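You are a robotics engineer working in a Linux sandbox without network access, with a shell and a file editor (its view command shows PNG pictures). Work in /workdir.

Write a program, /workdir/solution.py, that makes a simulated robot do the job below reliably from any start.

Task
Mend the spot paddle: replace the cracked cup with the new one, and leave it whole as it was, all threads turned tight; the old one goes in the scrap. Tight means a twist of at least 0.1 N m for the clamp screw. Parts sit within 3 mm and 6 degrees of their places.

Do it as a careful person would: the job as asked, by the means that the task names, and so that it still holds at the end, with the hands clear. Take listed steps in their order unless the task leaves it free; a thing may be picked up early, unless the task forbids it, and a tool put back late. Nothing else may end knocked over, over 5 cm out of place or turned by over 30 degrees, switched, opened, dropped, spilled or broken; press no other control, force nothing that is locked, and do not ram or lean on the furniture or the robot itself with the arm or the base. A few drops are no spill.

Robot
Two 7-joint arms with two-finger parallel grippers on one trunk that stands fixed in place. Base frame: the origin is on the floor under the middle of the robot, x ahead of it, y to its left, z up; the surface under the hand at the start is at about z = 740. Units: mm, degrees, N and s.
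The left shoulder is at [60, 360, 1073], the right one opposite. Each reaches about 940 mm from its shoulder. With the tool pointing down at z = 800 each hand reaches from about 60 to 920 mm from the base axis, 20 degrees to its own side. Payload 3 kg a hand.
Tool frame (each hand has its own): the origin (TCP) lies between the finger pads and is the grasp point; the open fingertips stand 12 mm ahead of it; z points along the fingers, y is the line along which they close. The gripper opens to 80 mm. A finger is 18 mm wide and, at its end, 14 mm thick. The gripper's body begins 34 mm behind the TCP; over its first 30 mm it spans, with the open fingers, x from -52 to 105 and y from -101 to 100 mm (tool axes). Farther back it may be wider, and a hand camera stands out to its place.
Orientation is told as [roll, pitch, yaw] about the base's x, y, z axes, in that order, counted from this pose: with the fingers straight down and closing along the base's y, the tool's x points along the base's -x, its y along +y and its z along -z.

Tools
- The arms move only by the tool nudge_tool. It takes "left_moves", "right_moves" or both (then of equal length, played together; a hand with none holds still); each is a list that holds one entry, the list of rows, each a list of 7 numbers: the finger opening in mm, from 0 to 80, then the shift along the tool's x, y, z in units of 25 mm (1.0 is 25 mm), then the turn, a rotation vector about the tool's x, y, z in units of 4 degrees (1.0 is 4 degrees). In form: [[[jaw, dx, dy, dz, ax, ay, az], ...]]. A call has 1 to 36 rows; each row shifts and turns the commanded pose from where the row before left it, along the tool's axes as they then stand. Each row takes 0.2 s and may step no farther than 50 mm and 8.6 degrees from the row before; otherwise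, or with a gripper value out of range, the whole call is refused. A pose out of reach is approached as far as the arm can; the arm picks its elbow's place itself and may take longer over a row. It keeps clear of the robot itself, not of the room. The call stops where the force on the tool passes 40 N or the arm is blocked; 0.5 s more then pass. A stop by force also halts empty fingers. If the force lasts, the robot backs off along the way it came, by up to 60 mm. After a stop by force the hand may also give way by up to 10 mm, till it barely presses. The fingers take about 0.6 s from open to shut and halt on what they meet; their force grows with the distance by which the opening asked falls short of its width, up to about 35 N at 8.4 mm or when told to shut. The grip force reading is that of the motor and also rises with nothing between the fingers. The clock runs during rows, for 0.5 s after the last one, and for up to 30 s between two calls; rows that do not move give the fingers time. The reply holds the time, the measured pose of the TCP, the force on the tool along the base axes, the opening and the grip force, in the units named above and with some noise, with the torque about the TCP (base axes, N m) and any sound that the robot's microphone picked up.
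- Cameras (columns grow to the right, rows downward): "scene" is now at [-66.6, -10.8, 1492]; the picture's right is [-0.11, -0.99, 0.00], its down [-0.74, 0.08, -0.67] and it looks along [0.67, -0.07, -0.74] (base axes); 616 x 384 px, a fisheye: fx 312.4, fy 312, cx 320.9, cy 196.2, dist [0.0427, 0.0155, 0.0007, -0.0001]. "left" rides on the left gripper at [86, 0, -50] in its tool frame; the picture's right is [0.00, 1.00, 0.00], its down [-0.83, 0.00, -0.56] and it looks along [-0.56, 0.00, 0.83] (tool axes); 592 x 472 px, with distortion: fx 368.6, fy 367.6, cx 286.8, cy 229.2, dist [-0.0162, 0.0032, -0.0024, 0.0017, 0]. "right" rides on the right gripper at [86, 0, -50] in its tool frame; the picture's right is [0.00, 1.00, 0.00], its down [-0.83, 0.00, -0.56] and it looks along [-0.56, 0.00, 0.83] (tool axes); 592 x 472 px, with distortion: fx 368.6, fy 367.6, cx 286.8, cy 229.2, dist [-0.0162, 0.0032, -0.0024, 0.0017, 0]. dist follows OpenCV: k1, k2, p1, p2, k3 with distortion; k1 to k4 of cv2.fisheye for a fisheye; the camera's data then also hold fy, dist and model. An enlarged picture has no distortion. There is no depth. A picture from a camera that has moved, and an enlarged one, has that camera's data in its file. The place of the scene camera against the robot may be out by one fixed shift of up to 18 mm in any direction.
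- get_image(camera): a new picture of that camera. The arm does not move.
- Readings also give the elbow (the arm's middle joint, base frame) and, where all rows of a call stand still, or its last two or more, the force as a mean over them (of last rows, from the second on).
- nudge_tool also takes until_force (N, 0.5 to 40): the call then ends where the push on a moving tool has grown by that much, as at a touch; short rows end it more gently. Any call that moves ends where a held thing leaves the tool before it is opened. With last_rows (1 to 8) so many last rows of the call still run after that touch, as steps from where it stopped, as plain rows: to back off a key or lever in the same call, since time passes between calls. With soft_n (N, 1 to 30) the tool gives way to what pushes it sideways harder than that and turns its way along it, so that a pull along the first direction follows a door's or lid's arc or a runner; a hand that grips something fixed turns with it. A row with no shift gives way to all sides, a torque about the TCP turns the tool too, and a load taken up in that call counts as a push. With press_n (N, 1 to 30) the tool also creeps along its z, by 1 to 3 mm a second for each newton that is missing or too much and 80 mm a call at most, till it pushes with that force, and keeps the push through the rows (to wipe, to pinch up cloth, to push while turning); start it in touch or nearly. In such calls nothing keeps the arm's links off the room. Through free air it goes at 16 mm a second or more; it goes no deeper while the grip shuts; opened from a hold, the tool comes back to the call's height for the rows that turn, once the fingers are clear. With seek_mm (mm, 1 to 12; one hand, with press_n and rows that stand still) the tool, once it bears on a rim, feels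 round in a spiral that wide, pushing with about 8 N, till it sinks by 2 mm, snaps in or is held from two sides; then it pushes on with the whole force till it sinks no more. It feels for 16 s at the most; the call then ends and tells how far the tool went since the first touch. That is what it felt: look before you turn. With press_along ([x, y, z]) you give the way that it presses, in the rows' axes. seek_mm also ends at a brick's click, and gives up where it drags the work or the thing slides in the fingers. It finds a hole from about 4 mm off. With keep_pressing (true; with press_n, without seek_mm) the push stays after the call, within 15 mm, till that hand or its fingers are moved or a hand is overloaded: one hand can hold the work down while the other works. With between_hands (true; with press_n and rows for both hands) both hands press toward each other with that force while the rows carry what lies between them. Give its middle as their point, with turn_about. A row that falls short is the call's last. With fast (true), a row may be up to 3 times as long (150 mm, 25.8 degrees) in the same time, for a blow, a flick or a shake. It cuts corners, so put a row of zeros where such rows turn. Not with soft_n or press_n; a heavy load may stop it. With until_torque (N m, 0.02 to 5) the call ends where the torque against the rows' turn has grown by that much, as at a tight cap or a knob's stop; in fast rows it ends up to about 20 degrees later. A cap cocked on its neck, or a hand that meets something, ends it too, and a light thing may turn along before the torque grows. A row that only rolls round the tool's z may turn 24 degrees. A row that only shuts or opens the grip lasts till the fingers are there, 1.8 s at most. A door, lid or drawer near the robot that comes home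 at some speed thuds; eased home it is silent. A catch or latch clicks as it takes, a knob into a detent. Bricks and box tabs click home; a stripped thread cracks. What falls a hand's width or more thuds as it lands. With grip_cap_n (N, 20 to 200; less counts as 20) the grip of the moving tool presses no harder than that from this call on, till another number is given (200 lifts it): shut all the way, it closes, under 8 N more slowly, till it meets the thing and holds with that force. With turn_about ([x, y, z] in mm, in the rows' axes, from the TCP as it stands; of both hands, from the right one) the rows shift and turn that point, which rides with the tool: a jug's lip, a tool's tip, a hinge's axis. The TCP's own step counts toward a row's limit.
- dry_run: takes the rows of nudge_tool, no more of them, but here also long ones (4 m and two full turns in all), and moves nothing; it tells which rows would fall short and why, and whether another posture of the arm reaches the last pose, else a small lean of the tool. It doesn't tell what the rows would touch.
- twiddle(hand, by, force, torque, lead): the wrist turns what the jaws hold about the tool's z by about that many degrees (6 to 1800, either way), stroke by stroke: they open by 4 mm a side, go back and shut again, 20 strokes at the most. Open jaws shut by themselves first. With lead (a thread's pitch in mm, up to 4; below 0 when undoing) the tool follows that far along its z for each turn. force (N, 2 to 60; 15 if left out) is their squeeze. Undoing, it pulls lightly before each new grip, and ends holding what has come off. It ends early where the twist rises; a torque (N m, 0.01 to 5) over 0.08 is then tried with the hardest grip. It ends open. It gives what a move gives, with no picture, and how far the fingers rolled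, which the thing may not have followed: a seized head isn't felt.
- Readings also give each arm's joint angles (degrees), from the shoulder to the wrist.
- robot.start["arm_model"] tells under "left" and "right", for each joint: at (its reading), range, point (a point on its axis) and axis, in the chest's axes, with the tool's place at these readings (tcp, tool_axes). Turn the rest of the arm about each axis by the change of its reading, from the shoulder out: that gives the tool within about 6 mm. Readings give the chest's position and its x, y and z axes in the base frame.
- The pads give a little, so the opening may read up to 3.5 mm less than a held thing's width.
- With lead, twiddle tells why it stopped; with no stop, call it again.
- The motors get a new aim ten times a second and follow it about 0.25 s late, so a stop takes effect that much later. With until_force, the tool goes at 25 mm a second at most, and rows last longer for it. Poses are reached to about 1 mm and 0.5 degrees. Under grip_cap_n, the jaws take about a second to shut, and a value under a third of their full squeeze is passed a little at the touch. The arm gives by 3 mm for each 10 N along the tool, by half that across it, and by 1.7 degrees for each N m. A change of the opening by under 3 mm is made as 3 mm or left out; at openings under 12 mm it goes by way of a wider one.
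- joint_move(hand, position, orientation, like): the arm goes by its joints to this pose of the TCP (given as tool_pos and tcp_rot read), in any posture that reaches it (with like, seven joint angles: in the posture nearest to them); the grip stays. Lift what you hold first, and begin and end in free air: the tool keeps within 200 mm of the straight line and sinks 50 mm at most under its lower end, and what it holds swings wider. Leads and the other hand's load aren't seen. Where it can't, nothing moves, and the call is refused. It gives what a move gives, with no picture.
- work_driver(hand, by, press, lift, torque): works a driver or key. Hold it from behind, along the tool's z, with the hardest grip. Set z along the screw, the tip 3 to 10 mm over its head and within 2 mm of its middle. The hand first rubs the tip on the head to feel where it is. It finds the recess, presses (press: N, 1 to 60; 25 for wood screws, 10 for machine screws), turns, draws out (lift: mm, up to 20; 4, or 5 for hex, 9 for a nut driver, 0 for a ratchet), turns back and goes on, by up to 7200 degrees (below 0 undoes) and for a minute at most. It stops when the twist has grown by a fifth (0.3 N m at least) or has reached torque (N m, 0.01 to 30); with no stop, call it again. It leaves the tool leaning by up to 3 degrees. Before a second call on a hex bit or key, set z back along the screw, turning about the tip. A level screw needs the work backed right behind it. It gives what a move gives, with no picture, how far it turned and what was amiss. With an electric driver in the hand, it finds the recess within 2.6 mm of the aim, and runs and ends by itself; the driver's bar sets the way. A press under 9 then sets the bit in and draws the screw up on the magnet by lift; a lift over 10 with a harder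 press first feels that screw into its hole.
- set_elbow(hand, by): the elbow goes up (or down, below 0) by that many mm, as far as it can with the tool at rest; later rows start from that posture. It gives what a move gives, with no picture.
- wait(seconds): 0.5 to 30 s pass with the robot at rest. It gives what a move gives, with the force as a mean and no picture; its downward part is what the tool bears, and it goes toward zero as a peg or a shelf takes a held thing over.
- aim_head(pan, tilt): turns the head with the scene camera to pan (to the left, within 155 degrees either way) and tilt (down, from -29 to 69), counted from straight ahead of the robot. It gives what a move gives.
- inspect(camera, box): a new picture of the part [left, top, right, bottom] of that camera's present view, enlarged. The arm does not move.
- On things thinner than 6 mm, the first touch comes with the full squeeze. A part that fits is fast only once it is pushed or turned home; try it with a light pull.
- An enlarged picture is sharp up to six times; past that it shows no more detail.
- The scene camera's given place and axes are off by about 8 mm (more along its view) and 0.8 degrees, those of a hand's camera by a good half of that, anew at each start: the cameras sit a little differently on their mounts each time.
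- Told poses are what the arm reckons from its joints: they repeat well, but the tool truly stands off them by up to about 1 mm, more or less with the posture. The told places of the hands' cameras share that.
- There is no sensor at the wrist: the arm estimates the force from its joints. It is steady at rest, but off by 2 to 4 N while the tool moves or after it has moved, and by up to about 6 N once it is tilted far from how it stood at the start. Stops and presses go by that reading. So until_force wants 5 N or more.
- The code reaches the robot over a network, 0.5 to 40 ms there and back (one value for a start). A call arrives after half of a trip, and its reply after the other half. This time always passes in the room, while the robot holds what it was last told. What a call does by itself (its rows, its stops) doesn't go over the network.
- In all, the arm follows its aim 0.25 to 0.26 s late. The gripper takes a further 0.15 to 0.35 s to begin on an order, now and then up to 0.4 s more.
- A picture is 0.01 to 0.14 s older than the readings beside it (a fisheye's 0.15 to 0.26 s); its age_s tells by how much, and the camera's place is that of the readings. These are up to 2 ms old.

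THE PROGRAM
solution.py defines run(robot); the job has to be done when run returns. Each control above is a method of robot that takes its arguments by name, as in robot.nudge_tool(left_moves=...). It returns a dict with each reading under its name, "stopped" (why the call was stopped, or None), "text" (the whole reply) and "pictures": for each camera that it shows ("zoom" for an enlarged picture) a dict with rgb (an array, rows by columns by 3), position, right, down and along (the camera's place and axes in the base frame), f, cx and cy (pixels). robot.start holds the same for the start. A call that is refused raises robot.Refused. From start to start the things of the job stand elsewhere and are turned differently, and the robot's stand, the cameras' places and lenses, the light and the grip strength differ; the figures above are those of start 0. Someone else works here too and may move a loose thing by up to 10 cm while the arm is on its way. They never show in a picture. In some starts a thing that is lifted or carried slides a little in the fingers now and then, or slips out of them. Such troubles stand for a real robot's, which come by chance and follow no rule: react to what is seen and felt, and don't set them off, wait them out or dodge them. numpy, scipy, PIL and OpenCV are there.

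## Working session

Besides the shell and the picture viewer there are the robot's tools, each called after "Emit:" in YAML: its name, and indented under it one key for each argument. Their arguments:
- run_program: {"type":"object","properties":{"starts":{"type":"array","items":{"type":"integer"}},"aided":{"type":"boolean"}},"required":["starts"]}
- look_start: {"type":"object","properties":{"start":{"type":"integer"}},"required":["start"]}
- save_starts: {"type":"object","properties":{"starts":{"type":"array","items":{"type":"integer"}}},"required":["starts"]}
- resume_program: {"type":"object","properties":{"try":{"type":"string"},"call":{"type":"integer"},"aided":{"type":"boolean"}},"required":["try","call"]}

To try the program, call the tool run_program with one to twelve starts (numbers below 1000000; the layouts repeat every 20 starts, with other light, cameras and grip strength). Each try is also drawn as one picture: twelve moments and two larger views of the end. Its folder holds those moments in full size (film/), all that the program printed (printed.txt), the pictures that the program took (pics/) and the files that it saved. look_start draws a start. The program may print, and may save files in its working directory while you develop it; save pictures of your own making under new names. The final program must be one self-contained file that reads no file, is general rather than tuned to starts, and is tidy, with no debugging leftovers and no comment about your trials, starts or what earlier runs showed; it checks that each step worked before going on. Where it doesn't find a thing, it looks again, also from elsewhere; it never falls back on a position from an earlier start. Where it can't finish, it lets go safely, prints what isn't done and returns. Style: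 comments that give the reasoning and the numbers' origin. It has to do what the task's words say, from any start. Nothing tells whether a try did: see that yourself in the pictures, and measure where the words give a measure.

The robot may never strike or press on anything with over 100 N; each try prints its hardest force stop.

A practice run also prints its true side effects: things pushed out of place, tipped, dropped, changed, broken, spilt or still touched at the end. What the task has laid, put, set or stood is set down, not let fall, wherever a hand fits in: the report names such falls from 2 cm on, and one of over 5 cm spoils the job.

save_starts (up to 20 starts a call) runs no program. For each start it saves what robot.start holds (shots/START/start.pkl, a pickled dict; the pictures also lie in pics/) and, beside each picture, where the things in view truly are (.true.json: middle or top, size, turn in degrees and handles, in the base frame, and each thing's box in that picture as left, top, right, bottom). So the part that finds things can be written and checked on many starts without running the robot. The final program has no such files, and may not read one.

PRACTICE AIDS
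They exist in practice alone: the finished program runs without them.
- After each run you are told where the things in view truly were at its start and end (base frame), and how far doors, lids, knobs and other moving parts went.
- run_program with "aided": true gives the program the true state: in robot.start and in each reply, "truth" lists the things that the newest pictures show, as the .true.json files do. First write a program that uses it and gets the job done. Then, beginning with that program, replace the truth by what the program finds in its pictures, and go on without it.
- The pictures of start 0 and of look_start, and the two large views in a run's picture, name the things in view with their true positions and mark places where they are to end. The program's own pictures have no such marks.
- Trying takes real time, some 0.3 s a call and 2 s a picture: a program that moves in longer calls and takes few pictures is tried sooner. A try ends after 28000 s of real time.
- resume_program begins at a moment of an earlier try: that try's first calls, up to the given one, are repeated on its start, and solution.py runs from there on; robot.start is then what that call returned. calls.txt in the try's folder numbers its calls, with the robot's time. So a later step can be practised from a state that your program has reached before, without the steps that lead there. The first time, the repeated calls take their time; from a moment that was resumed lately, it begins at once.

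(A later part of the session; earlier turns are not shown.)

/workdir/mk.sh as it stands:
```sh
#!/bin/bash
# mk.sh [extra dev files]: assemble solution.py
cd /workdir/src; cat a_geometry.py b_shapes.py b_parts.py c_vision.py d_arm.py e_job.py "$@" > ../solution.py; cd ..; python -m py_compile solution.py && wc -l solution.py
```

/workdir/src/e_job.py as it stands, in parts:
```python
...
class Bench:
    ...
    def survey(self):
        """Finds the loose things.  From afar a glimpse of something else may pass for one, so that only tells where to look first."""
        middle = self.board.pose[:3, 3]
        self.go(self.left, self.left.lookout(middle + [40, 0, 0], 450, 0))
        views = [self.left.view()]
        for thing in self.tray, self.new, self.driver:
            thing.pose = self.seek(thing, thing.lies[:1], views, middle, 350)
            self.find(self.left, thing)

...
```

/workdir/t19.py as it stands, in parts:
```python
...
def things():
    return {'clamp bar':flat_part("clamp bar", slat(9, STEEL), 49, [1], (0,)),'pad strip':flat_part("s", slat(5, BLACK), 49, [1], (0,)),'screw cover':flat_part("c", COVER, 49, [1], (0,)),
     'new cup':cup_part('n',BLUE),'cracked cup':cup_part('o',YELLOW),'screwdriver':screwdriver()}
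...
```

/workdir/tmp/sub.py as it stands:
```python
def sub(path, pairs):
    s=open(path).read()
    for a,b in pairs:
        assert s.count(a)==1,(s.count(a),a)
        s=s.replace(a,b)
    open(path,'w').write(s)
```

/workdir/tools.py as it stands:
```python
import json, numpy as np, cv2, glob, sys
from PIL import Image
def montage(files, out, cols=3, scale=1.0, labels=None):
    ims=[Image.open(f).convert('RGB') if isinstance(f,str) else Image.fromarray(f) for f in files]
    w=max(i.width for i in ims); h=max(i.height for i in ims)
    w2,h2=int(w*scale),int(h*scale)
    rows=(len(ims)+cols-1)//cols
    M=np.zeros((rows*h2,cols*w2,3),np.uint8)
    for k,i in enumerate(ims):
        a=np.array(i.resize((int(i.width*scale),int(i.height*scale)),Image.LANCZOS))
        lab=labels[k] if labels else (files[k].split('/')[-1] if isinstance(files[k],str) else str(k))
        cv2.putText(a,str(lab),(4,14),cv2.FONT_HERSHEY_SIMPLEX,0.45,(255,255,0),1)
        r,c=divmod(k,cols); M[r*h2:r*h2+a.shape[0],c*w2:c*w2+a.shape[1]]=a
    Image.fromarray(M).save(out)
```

```bash
cd /workdir && python - <<'E'
import sys; sys.path.insert(0,'tmp')
from sub import sub
sub('src/e_job.py',[
('''        """Finds the loose things.  From afar a glimpse of something else may pass for one, so that only tells where to look first."""
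''','''        """Finds the loose things.  The view from afar is easily fooled, so it only tells where to look first."""
'''),
])
E
./mk.sh && cp solution.py old/final_b.py && awk '{ if (length($0)>125) print FILENAME": "NR": "length($0) }' solution.py; grep -n -i -E "truth|open\(|pickle|debug|start [0-9]|trial" solution.py; diff old/final_a.py solution.py
```

```text
1519 solution.py
solution.py: 220: 127
solution.py: 222: 127
solution.py: 255: 131
solution.py: 262: 126
solution.py: 269: 134
solution.py: 272: 135
solution.py: 279: 132
solution.py: 280: 132
solution.py: 365: 128
solution.py: 373: 133
solution.py: 553: 134
solution.py: 557: 127
solution.py: 577: 128
solution.py: 841: 126
solution.py: 862: 127
solution.py: 896: 135
solution.py: 955: 129
solution.py: 987: 130
solution.py: 1056: 132
solution.py: 1082: 132
solution.py: 1318: 129
solution.py: 1464: 126
311c311
<     lies: list = (SAME,)     # the attitudes that it can come to rest in
---
>     lies: list = (SAME,)     # the attitudes that it can come to rest in, the usual one first
647,648c647,651
< def search(shape, attitudes, views, around, centre, radius):
<     """The likeliest pose within `radius` of a point, or None; `attitudes` are the ways the shape may lie."""
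---
> def search(shape, attitudes, views, around, centre, radius, flat):
>     """The likeliest pose within `radius` of a point, or None.
> 
>     The shape lies in about one of the `attitudes`; `flat` tells that it can't lean on anything.
>     """
655d657
<     # What has only one way to lie stands flat on the board.
657c659
<     rise, lean = (size / 2, 4) if len(attitudes) > 1 else (0.7, 0.3)
---
>     rise, lean = (0.7, 0.3) if flat else (size / 2, 4)
858c860
< SURE = 0.5    # a pose is believed when most of its edges and colours are seen
---
> SURE = 0.5    # a pose is believed when most of its edges are seen
953c955
<             C = search(self.old.shape.at(self.old.seat) + COVER.at(self.cover.seat), [SAME], views, floor, point, 400)
---
>             C = search(self.old.shape.at(self.old.seat) + COVER.at(self.cover.seat), [SAME], views, floor, point, 400, flat=True)
1002,1003c1004,1006
<         # A flat part finds its long edges also when it is far off along them.
<         if edges < (0.75 if thing in (self.strip, self.bar, self.cover) else SURE) or colours < SURE:
---
>         # A flat part finds its long edges also when it is far off along them,
>         # and glare may take the colour from over half of a glossy thing.
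>         if edges < (0.75 if thing in (self.strip, self.bar, self.cover) else SURE) or colours < 0.4:
1010c1013
<     def seek(self, thing, views, point, radius):
---
>     def seek(self, thing, attitudes, views, point, radius):
1012c1015
<         T = search(self.shape_of(thing), thing.lies, views, self.around(thing), point, radius)
---
>         T = search(self.shape_of(thing), attitudes, views, self.around(thing), point, radius, flat=len(thing.lies) == 1)
1027c1030,1032
<             found = [refine(shape, T, views, [2] * 6, around) for T in haunts] + [self.seek(thing, views, point, 170)]
---
>             # The usual attitude gets a search to itself: upside down, a cup shows much the same outline.
>             found = [self.seek(thing, thing.lies[:count], views, point, 170) for count in {1, len(thing.lies)}]
>             found += [refine(shape, T, views, [2] * 6, around) for T in haunts]
1035c1040
<         """Finds the loose things."""
---
>         """Finds the loose things.  The view from afar is easily fooled, so it only tells where to look first."""
1040,1043c1045,1046
<             T = self.seek(thing, views, middle, 450)
<             if T is None or not self.fit(thing, views, thing.lying(T), (3, 3, 0.3, 0.3, 0.3, 2)):
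<                 thing.pose = T
<                 self.find(self.left, thing)
---
>             thing.pose = self.seek(thing, thing.lies[:1], views, middle, 350)
>             self.find(self.left, thing)
1059c1062,1063
<             raise Trouble(f"the {thing.name} lies so that it cannot be grasped")
---
>             thing.lost = not thing.place  # it may have been misjudged
>             raise Mishap(f"the {thing.name} lies so that it cannot be grasped")
```

Emit:
run_program:
  starts: [405,404,312,313,314,315,316,317,318,319,410,401]

```text
start 405: the program ran to its end; ended at 1074 s after 530 calls; force stops 0; side effects: none; picture: runs/050_start405/film.png
truly, at the start (base frame, mm): new cup middle [485.0, 229.0, 765.0], turned -173.0 degrees; clamp bar middle [405.0, -50.0, 801.0], turned -90.0 degrees; screw cover middle [405.0, -50.0, 813.0], turned -90.0 degrees; cracked cup middle [364.0, -50.0, 783.0], turned -90.0 degrees; scrap top [525.0, -190.0, 752.0], turned -90.0 degrees; red scrap tray middle [525.0, -190.0, 760.0], turned -90.0 degrees; spot paddle leaflet middle [726.0, 7.0, 873.0], turned -92.0 degrees; cross screwdriver middle [385.0, -308.0, 763.0], turned 0.0 degrees; spot paddle board middle [435.0, -50.0, 756.0], turned -90.0 degrees; paddle carrier middle [377.0, -50.0, 780.0], turned -90.0 degrees; grey sorting bin middle [900.0, -445.0, 767.0], turned -90.0 degrees
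truly, at the end (base frame, mm): new cup middle [365.0, -52.0, 783.0], turned -90.0 degrees; rubber pad strip middle [405.0, -52.0, 794.0], turned -90.0 degrees; clamp bar middle [405.0, -52.0, 801.0], turned -90.0 degrees; clamp screw middle [405.0, -16.0, 796.0], turned 124.0 degrees; clamp screw middle [405.0, -88.0, 796.0], turned 138.0 degrees; screw cover middle [405.0, -52.0, 813.0], turned -90.0 degrees; cracked cup middle [526.0, -190.0, 769.0], turned 90.0 degrees; scrap top [525.0, -190.0, 752.0], turned -90.0 degrees; sponge middle [590.0, 720.0, 820.0]; disinfectant spray middle [580.0, 867.0, 917.0], turned 0.0 degrees; cross screwdriver middle [388.0, -305.0, 763.0], turned -1.0 degrees
truly, parts that move: disinfectant spray trigger turns from 0 (shut) to 22 (open) degrees: -0 at the start, -0 to -0 on the way, -0 at the end
The paddle is mended.

start 404: the program ran to its end; ended at 1067 s after 522 calls; force stops 0; side effects: none; picture: runs/050_start404/film.png
truly, at the start (base frame, mm): new cup middle [669.0, 193.0, 765.0], turned -109.0 degrees; rubber pad strip middle [505.0, -100.0, 794.0], turned -90.0 degrees; clamp bar middle [505.0, -100.0, 801.0], turned -90.0 degrees; screw cover middle [505.0, -100.0, 813.0], turned -90.0 degrees; cracked cup middle [464.0, -100.0, 783.0], turned -90.0 degrees; scrap top [625.0, -240.0, 752.0], turned -90.0 degrees; cross screwdriver middle [485.0, -358.0, 763.0], turned 0.0 degrees; red scrap tray middle [625.0, -240.0, 760.0], turned -90.0 degrees; paddle carrier middle [477.0, -100.0, 780.0], turned -90.0 degrees; spot paddle board middle [535.0, -100.0, 756.0], turned -90.0 degrees
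truly, at the end (base frame, mm): new cup middle [464.0, -101.0, 783.0], turned -90.0 degrees; rubber pad strip middle [504.0, -101.0, 794.0], turned -89.0 degrees; clamp bar middle [504.0, -101.0, 801.0], turned -91.0 degrees; clamp screw middle [504.0, -65.0, 796.0], turned 114.0 degrees; clamp screw middle [504.0, -137.0, 796.0], turned 128.0 degrees; screw cover middle [504.0, -101.0, 813.0], turned -90.0 degrees; cracked cup middle [625.0, -241.0, 769.0], turned 180.0 degrees; scrap top [625.0, -240.0, 752.0], turned -90.0 degrees; sponge middle [690.0, 670.0, 820.0]; disinfectant spray middle [680.0, 817.0, 917.0], turned 0.0 degrees; cross screwdriver middle [489.0, -355.0, 763.0], turned -1.0 degrees
truly, parts that move: disinfectant spray trigger turns from 0 (shut) to 22 (open) degrees: -0 at the start, -0 to -0 on the way, -0 at the end
The paddle is mended.

start 312: the program ran to its end; ended at 1095 s after 535 calls; force stops 0; side effects: none; picture: runs/050_start312/film.png
truly, at the start (base frame, mm): new cup middle [535.0, 118.0, 765.0], turned -173.0 degrees; clamp bar middle [405.0, 0.0, 801.0], turned -90.0 degrees; screw cover middle [405.0, 0.0, 813.0], turned -90.0 degrees; cracked cup middle [364.0, 0.0, 783.0], turned -90.0 degrees; scrap top [525.0, -140.0, 752.0], turned -90.0 degrees; spot paddle board middle [435.0, 0.0, 756.0], turned -90.0 degrees; spot paddle leaflet middle [760.0, -50.0, 873.0], turned -87.0 degrees; red scrap tray middle [525.0, -140.0, 760.0], turned -90.0 degrees; paddle carrier middle [377.0, 0.0, 780.0], turned -90.0 degrees; cross screwdriver middle [385.0, -258.0, 763.0], turned 0.0 degrees
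truly, at the end (base frame, mm): new cup middle [365.0, -1.0, 783.0], turned -90.0 degrees; rubber pad strip middle [406.0, 0.0, 794.0], turned -90.0 degrees; clamp bar middle [405.0, 0.0, 801.0], turned -90.0 degrees; clamp screw middle [405.0, 35.0, 796.0], turned 154.0 degrees; clamp screw middle [405.0, -37.0, 796.0], turned 166.0 degrees; screw cover middle [405.0, -1.0, 813.0], turned -90.0 degrees; cracked cup middle [525.0, -140.0, 769.0], turned 180.0 degrees; scrap top [525.0, -140.0, 752.0], turned -90.0 degrees; sponge middle [590.0, 770.0, 820.0]; disinfectant spray middle [580.0, 917.0, 917.0], turned 0.0 degrees
truly, parts that move: disinfectant spray trigger turns from 0 (shut) to 22 (open) degrees: -0 at the start, -0 to -0 on the way, -0 at the end
The paddle is mended.

start 313: the program ran to its end; ended at 1080 s after 534 calls; force stops 1, the hardest at 40 N; side effects: none; picture: runs/050_start313/film.png
truly, at the start (base frame, mm): new cup middle [587.0, 167.0, 765.0], turned -164.0 degrees; rubber pad strip middle [455.0, -50.0, 794.0], turned -90.0 degrees; clamp bar middle [455.0, -50.0, 801.0], turned -90.0 degrees; screw cover middle [455.0, -50.0, 813.0], turned -90.0 degrees; cracked cup middle [414.0, -50.0, 783.0], turned -90.0 degrees; scrap top [575.0, -190.0, 752.0], turned -90.0 degrees; cross screwdriver middle [435.0, -308.0, 763.0], turned 0.0 degrees; red scrap tray middle [575.0, -190.0, 760.0], turned -90.0 degrees; paddle carrier middle [427.0, -50.0, 780.0], turned -90.0 degrees; spot paddle board middle [485.0, -50.0, 756.0], turned -90.0 degrees; spot paddle leaflet middle [810.0, -92.0, 873.0], turned -89.0 degrees
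truly, at the end (base frame, mm): new cup middle [414.0, -51.0, 783.0], turned -90.0 degrees; rubber pad strip middle [455.0, -51.0, 794.0], turned -90.0 degrees; clamp bar middle [455.0, -50.0, 801.0], turned -90.0 degrees; clamp screw middle [454.0, -87.0, 796.0], turned 118.0 degrees; screw cover middle [454.0, -51.0, 813.0], turned -90.0 degrees; cracked cup middle [576.0, -190.0, 769.0], turned -90.0 degrees; scrap top [575.0, -190.0, 752.0], turned -90.0 degrees; sponge middle [640.0, 720.0, 820.0]; disinfectant spray middle [630.0, 867.0, 917.0], turned 0.0 degrees; cross screwdriver middle [436.0, -306.0, 763.0], turned -1.0 degrees
truly, parts that move: disinfectant spray trigger turns from 0 (shut) to 22 (open) degrees: -0 at the start, -0 to -0 on the way, -0 at the end
The paddle is mended.

start 314: the program ran to its end; ended at 1053 s after 517 calls; force stops 0; side effects: none; picture: runs/050_start314/film.png
truly, at the start (base frame, mm): new cup middle [645.0, 200.0, 765.0], turned -90.0 degrees; rubber pad strip middle [505.0, 0.0, 794.0], turned -90.0 degrees; clamp bar middle [505.0, 0.0, 801.0], turned -90.0 degrees; screw cover middle [505.0, 0.0, 813.0], turned -90.0 degrees; cracked cup middle [464.0, 0.0, 783.0], turned -90.0 degrees; scrap top [625.0, -140.0, 752.0], turned -90.0 degrees; red scrap tray middle [625.0, -140.0, 760.0], turned -90.0 degrees; cross screwdriver middle [485.0, -258.0, 763.0], turned 0.0 degrees; paddle carrier middle [477.0, 0.0, 780.0], turned -90.0 degrees; spot paddle board middle [535.0, 0.0, 756.0], turned -90.0 degrees; spot paddle leaflet middle [862.0, -47.0, 873.0], turned -80.0 degrees
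truly, at the end (base frame, mm): new cup middle [467.0, 0.0, 783.0], turned -90.0 degrees; rubber pad strip middle [507.0, 0.0, 794.0], turned -90.0 degrees; clamp bar middle [507.0, 0.0, 801.0], turned -90.0 degrees; clamp screw middle [506.0, -37.0, 796.0], turned 112.0 degrees; screw cover middle [507.0, -1.0, 813.0], turned -91.0 degrees; cracked cup middle [626.0, -139.0, 769.0], turned 90.0 degrees; scrap top [625.0, -140.0, 752.0], turned -90.0 degrees; sponge middle [690.0, 770.0, 820.0]; disinfectant spray middle [680.0, 917.0, 917.0], turned 0.0 degrees
The paddle is mended.

start 315: the program ran to its end; ended at 1060 s after 525 calls; force stops 0; side effects: none; picture: runs/050_start315/film.png
truly, at the start (base frame, mm): new cup middle [642.0, 149.0, 765.0], turned -21.0 degrees; rubber pad strip middle [505.0, 50.0, 794.0], turned -90.0 degrees; clamp bar middle [505.0, 50.0, 801.0], turned -90.0 degrees; screw cover middle [505.0, 50.0, 813.0], turned -90.0 degrees; cracked cup middle [464.0, 50.0, 783.0], turned -90.0 degrees; scrap top [625.0, -90.0, 752.0], turned -90.0 degrees; cross screwdriver middle [485.0, -208.0, 763.0], turned 0.0 degrees; red scrap tray middle [625.0, -90.0, 760.0], turned -90.0 degrees; paddle carrier middle [477.0, 50.0, 780.0], turned -90.0 degrees; spot paddle board middle [535.0, 50.0, 756.0], turned -90.0 degrees; spot paddle leaflet middle [832.0, 25.0, 873.0], turned -93.0 degrees
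truly, at the end (base frame, mm): new cup middle [465.0, 50.0, 783.0], turned -90.0 degrees; rubber pad strip middle [506.0, 49.0, 794.0], turned -91.0 degrees; clamp bar middle [506.0, 49.0, 801.0], turned -91.0 degrees; clamp screw middle [506.0, 86.0, 796.0], turned 80.0 degrees; clamp screw middle [505.0, 14.0, 796.0], turned 138.0 degrees; screw cover middle [506.0, 50.0, 813.0], turned -91.0 degrees; cracked cup middle [626.0, -90.0, 769.0], turned -90.0 degrees; scrap top [625.0, -90.0, 752.0], turned -90.0 degrees; sponge middle [690.0, 820.0, 820.0]
The paddle is mended.

start 316: the program ran to its end; ended at 1047 s after 516 calls; force stops 2, the hardest at 64 N; side effects: none; picture: runs/050_start316/film.png
truly, at the start (base frame, mm): new cup middle [528.0, 50.0, 765.0], turned -15.0 degrees; clamp bar middle [405.0, -50.0, 801.0], turned -90.0 degrees; screw cover middle [405.0, -50.0, 813.0], turned -90.0 degrees; cracked cup middle [364.0, -50.0, 783.0], turned -90.0 degrees; scrap top [525.0, -190.0, 752.0], turned -90.0 degrees; red scrap tray middle [525.0, -190.0, 760.0], turned -90.0 degrees; spot paddle board middle [435.0, -50.0, 756.0], turned -90.0 degrees; cross screwdriver middle [385.0, -308.0, 763.0], turned 0.0 degrees; paddle carrier middle [377.0, -50.0, 780.0], turned -90.0 degrees; spot paddle leaflet middle [749.0, -68.0, 873.0], turned -84.0 degrees; grey sorting bin middle [900.0, -445.0, 767.0], turned -90.0 degrees
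truly, at the end (base frame, mm): new cup middle [363.0, -52.0, 783.0], turned -88.0 degrees; rubber pad strip middle [404.0, -51.0, 794.0], turned -89.0 degrees; clamp bar middle [404.0, -51.0, 801.0], turned -88.0 degrees; clamp screw middle [404.0, -15.0, 796.0], turned 102.0 degrees; clamp screw middle [404.0, -87.0, 796.0], turned 150.0 degrees; screw cover middle [404.0, -51.0, 813.0], turned -89.0 degrees; cracked cup middle [526.0, -189.0, 769.0], turned 0.0 degrees; scrap top [525.0, -190.0, 752.0], turned -90.0 degrees; sponge middle [590.0, 720.0, 820.0]; disinfectant spray middle [580.0, 867.0, 917.0], turned 0.0 degrees; cross screwdriver middle [387.0, -306.0, 763.0], turned -1.0 degrees
truly, parts that move: disinfectant spray trigger turns from 0 (shut) to 22 (open) degrees: -0 at the start, -0 to -0 on the way, -0 at the end
The paddle is mended.

start 317: the program ran to its end; ended at 1076 s after 524 calls; force stops 0; side effects: none; picture: runs/050_start317/film.png
truly, at the start (base frame, mm): new cup middle [628.0, 41.0, 765.0], turned 81.0 degrees; rubber pad strip middle [505.0, -100.0, 794.0], turned -90.0 degrees; clamp bar middle [505.0, -100.0, 801.0], turned -90.0 degrees; screw cover middle [505.0, -100.0, 813.0], turned -90.0 degrees; cracked cup middle [465.0, -100.0, 783.0], turned -90.0 degrees; scrap top [625.0, -240.0, 752.0], turned -90.0 degrees; cross screwdriver middle [485.0, -358.0, 763.0], turned 0.0 degrees; paddle carrier middle [477.0, -100.0, 780.0], turned -90.0 degrees; red scrap tray middle [625.0, -240.0, 760.0], turned -90.0 degrees; spot paddle board middle [535.0, -100.0, 756.0], turned -90.0 degrees
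truly, at the end (base frame, mm): new cup middle [465.0, -100.0, 783.0], turned -90.0 degrees; rubber pad strip middle [506.0, -100.0, 794.0], turned -90.0 degrees; clamp bar middle [505.0, -100.0, 801.0], turned -90.0 degrees; clamp screw middle [506.0, -64.0, 796.0], turned 167.0 degrees; clamp screw middle [505.0, -136.0, 796.0], turned 140.0 degrees; screw cover middle [505.0, -100.0, 813.0], turned -90.0 degrees; cracked cup middle [624.0, -241.0, 769.0], turned 180.0 degrees; scrap top [625.0, -240.0, 752.0], turned -90.0 degrees; sponge middle [690.0, 670.0, 820.0]; disinfectant spray middle [680.0, 817.0, 917.0], turned 0.0 degrees; cross screwdriver middle [486.0, -356.0, 763.0], turned -1.0 degrees
truly, parts that move: disinfectant spray trigger turns from 0 (shut) to 22 (open) degrees: -0 at the start, -0 to -0 on the way, -0 at the end
The paddle is mended.

start 318: the program ran to its end; ended at 1121 s after 559 calls; force stops 1, the hardest at 40 N; side effects: none; picture: runs/050_start318/film.png
truly, at the start (base frame, mm): new cup middle [535.0, 109.0, 765.0], turned 159.0 degrees; clamp bar middle [405.0, 50.0, 801.0], turned -90.0 degrees; screw cover middle [405.0, 50.0, 813.0], turned -90.0 degrees; cracked cup middle [364.0, 50.0, 783.0], turned -90.0 degrees; scrap top [525.0, -90.0, 752.0], turned -90.0 degrees; spot paddle leaflet middle [728.0, 102.0, 873.0], turned -92.0 degrees; red scrap tray middle [525.0, -90.0, 760.0], turned -90.0 degrees; cross screwdriver middle [385.0, -208.0, 763.0], turned 0.0 degrees; spot paddle board middle [435.0, 50.0, 756.0], turned -90.0 degrees; paddle carrier middle [377.0, 50.0, 780.0], turned -90.0 degrees; grey sorting bin middle [900.0, -345.0, 767.0], turned -90.0 degrees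; yellow sorting bin middle [900.0, 445.0, 767.0], turned -90.0 degrees
truly, at the end (base frame, mm): new cup middle [365.0, 49.0, 783.0], turned -88.0 degrees; rubber pad strip middle [405.0, 50.0, 794.0], turned -88.0 degrees; clamp bar middle [405.0, 51.0, 801.0], turned -88.0 degrees; clamp screw middle [405.0, 14.0, 796.0], turned 98.0 degrees; screw cover middle [405.0, 50.0, 813.0], turned -88.0 degrees; cracked cup middle [525.0, -90.0, 769.0], turned 90.0 degrees; scrap top [525.0, -90.0, 752.0], turned -90.0 degrees; sponge middle [590.0, 820.0, 820.0]; disinfectant spray middle [580.0, 967.0, 917.0], turned 0.0 degrees
The paddle is mended.

start 319: the program ran to its end; ended at 1061 s after 525 calls; force stops 0; side effects: none; picture: runs/050_start319/film.png
truly, at the start (base frame, mm): new cup middle [640.0, 1.0, 765.0], turned -8.0 degrees; rubber pad strip middle [505.0, -50.0, 794.0], turned -90.0 degrees; clamp bar middle [505.0, -50.0, 801.0], turned -90.0 degrees; screw cover middle [505.0, -50.0, 813.0], turned -90.0 degrees; cracked cup middle [465.0, -50.0, 783.0], turned -90.0 degrees; scrap top [625.0, -190.0, 752.0], turned -90.0 degrees; cross screwdriver middle [485.0, -308.0, 763.0], turned 0.0 degrees; red scrap tray middle [625.0, -190.0, 760.0], turned -90.0 degrees; paddle carrier middle [477.0, -50.0, 780.0], turned -90.0 degrees; spot paddle board middle [535.0, -50.0, 756.0], turned -90.0 degrees; spot paddle leaflet middle [862.0, -98.0, 873.0], turned -89.0 degrees
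truly, at the end (base frame, mm): new cup middle [464.0, -50.0, 783.0], turned -90.0 degrees; rubber pad strip middle [504.0, -50.0, 794.0], turned -90.0 degrees; clamp bar middle [504.0, -50.0, 801.0], turned -89.0 degrees; clamp screw middle [504.0, -86.0, 796.0], turned 94.0 degrees; screw cover middle [504.0, -50.0, 813.0], turned -90.0 degrees; cracked cup middle [626.0, -191.0, 769.0], turned -180.0 degrees; scrap top [625.0, -190.0, 752.0], turned -90.0 degrees; sponge middle [690.0, 720.0, 820.0]; disinfectant spray middle [680.0, 867.0, 917.0], turned 0.0 degrees; cross screwdriver middle [490.0, -306.0, 763.0], turned -1.0 degrees
The paddle is mended.

start 410: the program ran to its end; ended at 830 s after 335 calls; force stops 0; side effects: none; picture: runs/050_start410/film.png
truly, at the start (base frame, mm): new cup middle [563.0, 223.0, 765.0], turned 171.0 degrees; clamp bar middle [405.0, -50.0, 801.0], turned -90.0 degrees; screw cover middle [405.0, -50.0, 813.0], turned -90.0 degrees; cracked cup middle [364.0, -50.0, 783.0], turned -90.0 degrees; scrap top [525.0, -190.0, 752.0], turned -90.0 degrees; spot paddle leaflet middle [756.0, -105.0, 873.0], turned -82.0 degrees; red scrap tray middle [525.0, -190.0, 760.0], turned -90.0 degrees; cross screwdriver middle [385.0, -308.0, 763.0], turned 0.0 degrees; spot paddle board middle [435.0, -50.0, 756.0], turned -90.0 degrees; paddle carrier middle [377.0, -50.0, 780.0], turned -90.0 degrees; grey sorting bin middle [900.0, -445.0, 767.0], turned -90.0 degrees
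truly, at the end (base frame, mm): new cup middle [563.0, 223.0, 765.0], turned 171.0 degrees; rubber pad strip middle [404.0, -51.0, 794.0], turned -91.0 degrees; clamp bar middle [389.0, 10.0, 789.0], turned -109.0 degrees; clamp screw middle [365.0, -185.0, 763.0], turned 132.0 degrees; clamp screw middle [365.0, -230.0, 763.0], turned 139.0 degrees; screw cover middle [311.0, 139.0, 762.0], turned -90.0 degrees; cracked cup middle [364.0, -50.0, 783.0], turned -91.0 degrees; scrap top [525.0, -190.0, 752.0], turned -90.0 degrees; sponge middle [590.0, 720.0, 820.0]; disinfectant spray middle [580.0, 867.0, 917.0], turned 0.0 degrees; cross screwdriver middle [385.0, -308.0, 763.0], turned 0.0 degrees
truly, parts that move: disinfectant spray trigger turns from 0 (shut) to 22 (open) degrees: -0 at the start, -0 to -0 on the way, -0 at the end
Trying again: the clamp bar slipped out of the fingers.
Giving up: the clamp bar was not found. Not done: take the clamp bar off; take the pad strip off; scrap the cracked cup; fit the new cup; fit the pad strip; fit the clamp bar; run the left screw in; run the right screw in; tighten the screws; press the cover on.

start 401: the program ran to its end; ended at 1114 s after 543 calls; force stops 1, the hardest at 40 N; side effects: none; picture: runs/050_start401/film.png
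truly, at the start (base frame, mm): new cup middle [629.0, -31.0, 765.0], turned 11.0 degrees; rubber pad strip middle [505.0, -50.0, 794.0], turned -90.0 degrees; clamp bar middle [505.0, -50.0, 801.0], turned -90.0 degrees; screw cover middle [505.0, -50.0, 813.0], turned -90.0 degrees; cracked cup middle [464.0, -50.0, 783.0], turned -90.0 degrees; scrap top [625.0, -190.0, 752.0], turned -90.0 degrees; cross screwdriver middle [485.0, -308.0, 763.0], turned 0.0 degrees; red scrap tray middle [625.0, -190.0, 760.0], turned -90.0 degrees; paddle carrier middle [477.0, -50.0, 780.0], turned -90.0 degrees; spot paddle board middle [535.0, -50.0, 756.0], turned -90.0 degrees; spot paddle leaflet middle [836.0, -3.0, 873.0], turned -94.0 degrees
truly, at the end (base frame, mm): new cup middle [464.0, -51.0, 783.0], turned -90.0 degrees; rubber pad strip middle [504.0, -51.0, 794.0], turned -90.0 degrees; clamp bar middle [504.0, -50.0, 801.0], turned -89.0 degrees; clamp screw middle [504.0, -14.0, 796.0], turned 157.0 degrees; clamp screw middle [504.0, -86.0, 796.0], turned 142.0 degrees; screw cover middle [504.0, -50.0, 813.0], turned -90.0 degrees; cracked cup middle [627.0, -190.0, 769.0], turned -90.0 degrees; scrap top [625.0, -190.0, 752.0], turned -90.0 degrees; sponge middle [690.0, 720.0, 820.0]; disinfectant spray middle [680.0, 867.0, 917.0], turned 0.0 degrees; cross screwdriver middle [486.0, -305.0, 763.0], turned -1.0 degrees
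truly, parts that move: disinfectant spray trigger turns from 0 (shut) to 22 (open) degrees: -0 at the start, -0 to -0 on the way, -0 at the end
The paddle is mended.
```

```bash
cd /workdir; ls runs/050_start410 runs/050_start410/film; ls runs/050_start410/pics | grep png | tail -90 | tr '\n' ' '; echo; sed -n '225,262p' runs/050_start410/calls.txt | cut -c1-200; echo; grep -n -i "stop\|force" runs/050_start316/calls.txt | head; head -5 runs/050_start316/calls.txt | cut -c1-200
```

```text
runs/050_start410:
calls.txt
film
film.png
pics
printed.txt
solution.py

runs/050_start410/film:
00_0s.png
01_33s.png
02_69s.png
03_106s.png
04_135s.png
05_171s.png
06_255s.png
07_320s.png
08_403s.png
09_510s.png
10_686s.png
11_830s.png
058_left.png 061_left.png 063_left.png 066_left.png 069_left.png 071_left.png 073_left.png 076_left.png 087_left.png 095_left.png 100_right.png 125_right.png 136_zoom.png 137_right.png 145_right.png 148_right.png 172_right.png 183_zoom.png 184_right.png 192_right.png 195_left.png 210_left.png 212_left.png 214_left.png 217_left.png 219_left.png 221_left.png 223_left.png 225_left.png 227_left.png 230_left.png 232_left.png 234_left.png 236_left.png 238_left.png 240_left.png 243_left.png 245_left.png 247_left.png 249_left.png 251_left.png 253_left.png 256_left.png 258_left.png 260_left.png 262_left.png 264_left.png 266_left.png 269_left.png 271_left.png 273_left.png 275_left.png 277_left.png 279_left.png 285_left.png 290_left.png 295_left.png 297_left.png 299_left.png 301_left.png 304_left.png 306_left.png 308_left.png 313_left.png 315_left.png 317_left.png 321_right.png 323_right.png 325_right.png 329_right.png 334_right.png 340_right.png 342_right.png 344_right.png 346_right.png 348_right.png 350_right.png 353_right.png 355_right.png 357_right.png 359_right.png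 361_right.png 363_right.png 365_right.png 367_right.png 369_right.png 371_right.png 374_right.png 376_right.png 378_right.png 
225 552.9 s get_image
226 556.0 s nudge_tool
227 556.0 s get_image
228 571.8 s nudge_tool
229 571.8 s get_image
230 574.9 s nudge_tool
231 574.9 s get_image
232 578.1 s nudge_tool
233 578.1 s get_image
234 581.9 s nudge_tool
235 581.9 s get_image
236 585.0 s nudge_tool
237 585.0 s get_image
238 588.2 s nudge_tool
239 588.2 s get_image
240 600.4 s nudge_tool
241 602.5 s nudge_tool
242 603.6 s nudge_tool
243 605.7 s nudge_tool
244 605.8 s get_image
245 607.5 s nudge_tool
246 609.6 s nudge_tool
247 611.2 s nudge_tool
248 613.3 s nudge_tool
249 613.3 s get_image
250 616.2 s nudge_tool
251 618.3 s nudge_tool
252 619.4 s nudge_tool
253 621.5 s nudge_tool
254 621.6 s get_image
255 625.7 s nudge_tool
256 625.7 s get_image
257 628.9 s nudge_tool
258 628.9 s get_image
259 632.1 s nudge_tool
260 632.1 s get_image
261 647.0 s nudge_tool
262 647.1 s get_image

1 3.8 s nudge_tool
2 6.7 s nudge_tool
3 6.7 s get_image
4 11.7 s nudge_tool
5 11.7 s get_image
```

View /workdir/runs/050_start410/film.png

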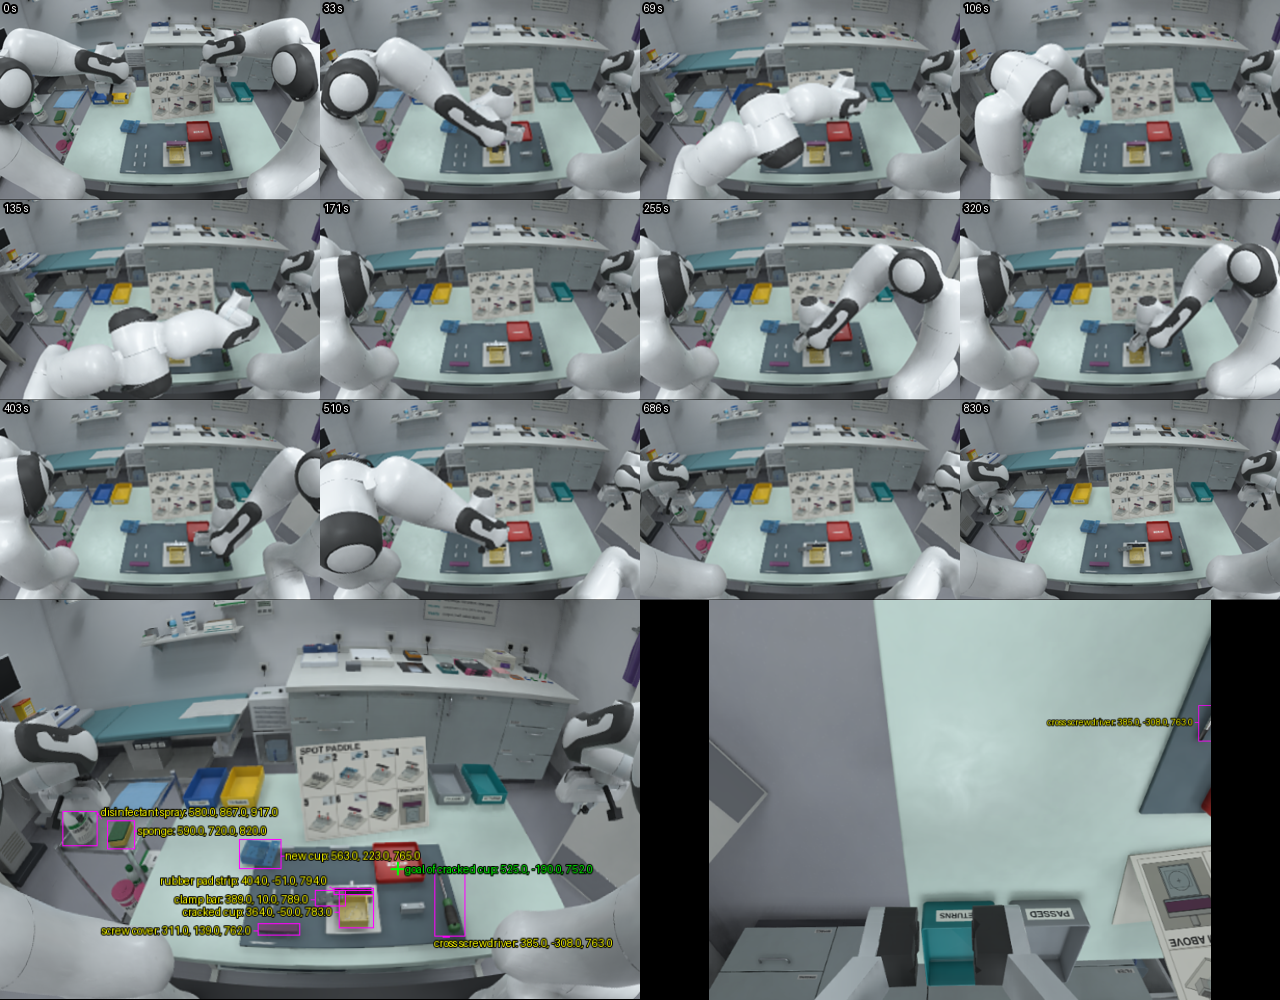

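```bash
cd /workdir && python - <<'E'
from tools import montage
from PIL import Image
import numpy as np
ns=[210,212,214,217,219,221]
montage([np.array(Image.open(f'runs/050_start410/pics/{n}_left.png').convert('RGB')) for n in ns],'tmp/m.png',3,0.85,[str(n) for n in ns])
E
cat runs/050_start410/pics/210_left.json | head -c 900; echo; sed -n '165,200p' runs/050_start410/calls.txt | tr '\n' ';'
```

```text
{"position": [538.8, 77.2, 988.9], "right": [0.1172, -0.9931, 0.0021], "down": [-0.8199, -0.0956, 0.5644], "along": [-0.5603, -0.068, -0.8255], "f": 368.6, "cx": 286.8, "cy": 229.2, "fy": 367.6, "dist": [-0.0162, 0.0032, -0.0024, 0.0017, 0], "model": "radial", "age_s": 0.106}
165 418.1 s nudge_tool;166 419.0 s nudge_tool;167 419.9 s nudge_tool;168 420.9 s nudge_tool;169 421.8 s nudge_tool;170 423.1 s nudge_tool;171 424.6 s nudge_tool;172 425.7 s nudge_tool;173 427.0 s nudge_tool;174 430.1 s nudge_tool;175 430.2 s get_image;176 433.3 s nudge_tool;177 433.3 s get_image;178 436.5 s nudge_tool;179 436.5 s get_image;180 451.9 s nudge_tool;181 451.9 s get_image;182 455.0 s nudge_tool;183 455.0 s get_image;184 458.2 s nudge_tool;185 458.2 s get_image;186 460.6 s nudge_tool;187 460.6 s get_image;188 463.7 s nudge_tool;189 463.7 s get_image;190 466.9 s nudge_tool;191 466.9 s get_image;192 482.7 s nudge_tool;193 482.7 s get_image;194 485.9 s nudge_tool;195 485.9 s get_image;196 489.1 s nudge_tool;197 489.1 s get_image;198 491.3 s nudge_tool;199 491.4 s get_image;200 494.5 s nudge_tool;
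```

View /workdir/tmp/m.png

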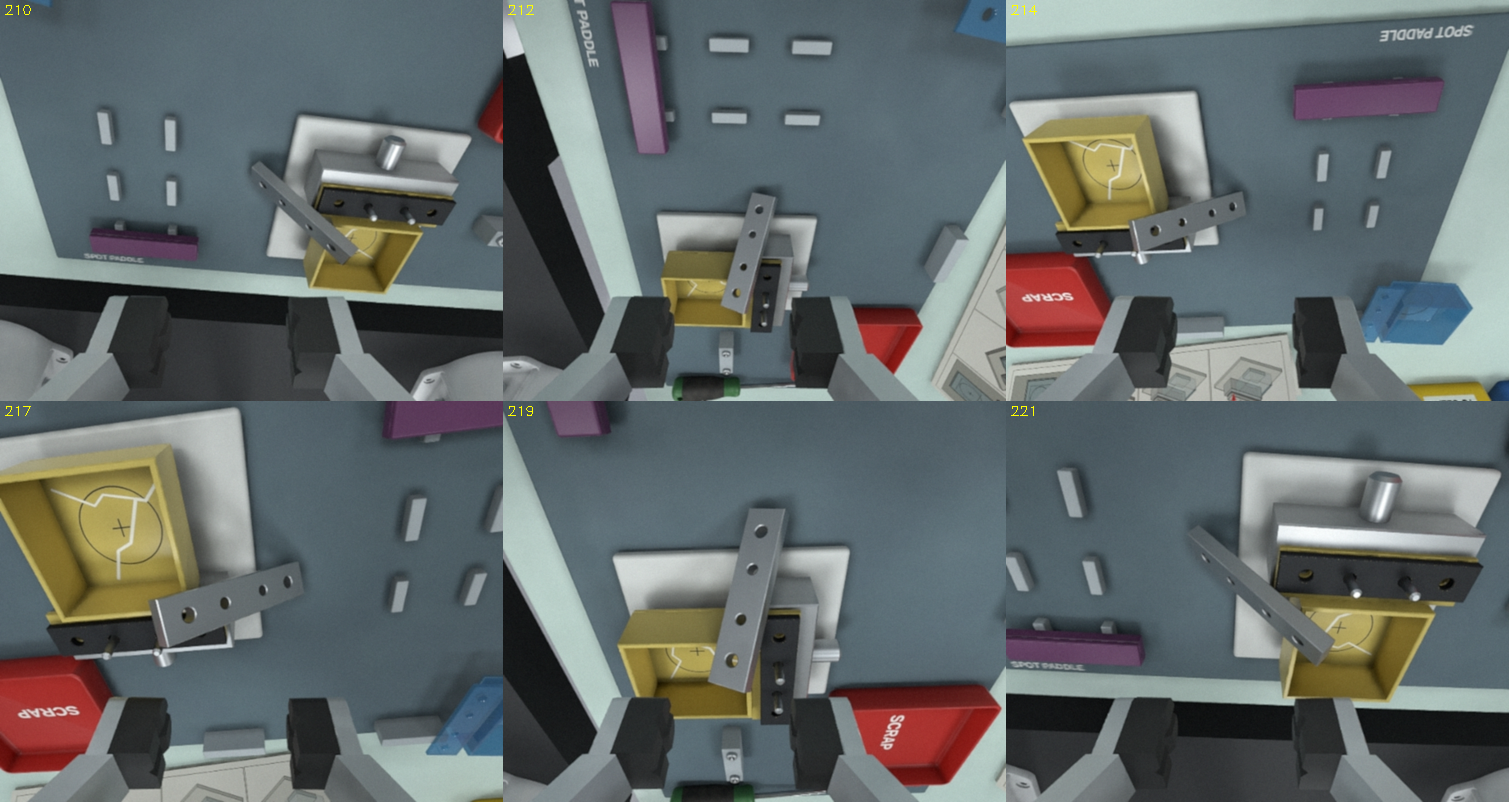

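```bash
cd /workdir && ./mk.sh x_dev.py
```

```text
1630 solution.py
```

Emit:
run_program:
  starts: [410,316]
  aided: true

```text
start 410: the program ran to its end; ended at 1088 s after 533 calls; force stops 2, the hardest at 48 N; side effects: none; picture: runs/051_start410/film.png
truly, at the start (base frame, mm): new cup middle [563.0, 223.0, 765.0], turned 171.0 degrees; clamp bar middle [405.0, -50.0, 801.0], turned -90.0 degrees; screw cover middle [405.0, -50.0, 813.0], turned -90.0 degrees; cracked cup middle [364.0, -50.0, 783.0], turned -90.0 degrees; scrap top [525.0, -190.0, 752.0], turned -90.0 degrees; spot paddle leaflet middle [756.0, -105.0, 873.0], turned -82.0 degrees; red scrap tray middle [525.0, -190.0, 760.0], turned -90.0 degrees; cross screwdriver middle [385.0, -308.0, 763.0], turned 0.0 degrees; spot paddle board middle [435.0, -50.0, 756.0], turned -90.0 degrees; paddle carrier middle [377.0, -50.0, 780.0], turned -90.0 degrees; grey sorting bin middle [900.0, -445.0, 767.0], turned -90.0 degrees
truly, at the end (base frame, mm): new cup middle [364.0, -52.0, 783.0], turned -91.0 degrees; rubber pad strip middle [405.0, -53.0, 794.0], turned -92.0 degrees; clamp bar middle [404.0, -52.0, 801.0], turned -89.0 degrees; clamp screw middle [405.0, -17.0, 796.0], turned 150.0 degrees; clamp screw middle [404.0, -89.0, 796.0], turned 138.0 degrees; screw cover middle [404.0, -53.0, 813.0], turned -91.0 degrees; cracked cup middle [525.0, -190.0, 769.0], turned 0.0 degrees; scrap top [525.0, -190.0, 752.0], turned -90.0 degrees; sponge middle [590.0, 720.0, 820.0]; disinfectant spray middle [580.0, 867.0, 917.0], turned 0.0 degrees; cross screwdriver middle [378.0, -305.0, 763.0], turned -1.0 degrees
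truly, parts that move: disinfectant spray trigger turns from 0 (shut) to 22 (open) degrees: -0 at the start, -0 to -0 on the way, -0 at the end
[604s #286] Trying again: the carrier is not where it was.
[1081s #530] The paddle is mended.
cpu 83

start 316: the program ran to its end; ended at 1091 s after 543 calls; force stops 1, the hardest at 40 N; side effects: none; picture: runs/051_start316/film.png
truly, at the start (base frame, mm): new cup middle [528.0, 50.0, 765.0], turned -15.0 degrees; clamp bar middle [405.0, -50.0, 801.0], turned -90.0 degrees; screw cover middle [405.0, -50.0, 813.0], turned -90.0 degrees; cracked cup middle [364.0, -50.0, 783.0], turned -90.0 degrees; scrap top [525.0, -190.0, 752.0], turned -90.0 degrees; red scrap tray middle [525.0, -190.0, 760.0], turned -90.0 degrees; spot paddle board middle [435.0, -50.0, 756.0], turned -90.0 degrees; cross screwdriver middle [385.0, -308.0, 763.0], turned 0.0 degrees; paddle carrier middle [377.0, -50.0, 780.0], turned -90.0 degrees; spot paddle leaflet middle [749.0, -68.0, 873.0], turned -84.0 degrees; grey sorting bin middle [900.0, -445.0, 767.0], turned -90.0 degrees
truly, at the end (base frame, mm): new cup middle [364.0, -53.0, 783.0], turned -88.0 degrees; rubber pad strip middle [404.0, -51.0, 794.0], turned -88.0 degrees; clamp bar middle [404.0, -51.0, 801.0], turned -88.0 degrees; clamp screw middle [404.0, -87.0, 796.0], turned 87.0 degrees; screw cover middle [404.0, -51.0, 813.0], turned -89.0 degrees; cracked cup middle [525.0, -190.0, 769.0], turned 0.0 degrees; scrap top [525.0, -190.0, 752.0], turned -90.0 degrees; sponge middle [590.0, 720.0, 820.0]; disinfectant spray middle [580.0, 867.0, 917.0], turned 0.0 degrees; cross screwdriver middle [386.0, -306.0, 763.0], turned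 -2.0 degrees
truly, parts that move: disinfectant spray trigger turns from 0 (shut) to 22 (open) degrees: -0 at the start, -0 to -0 on the way, -0 at the end
[1083s #540] The paddle is mended.
cpu 85
```

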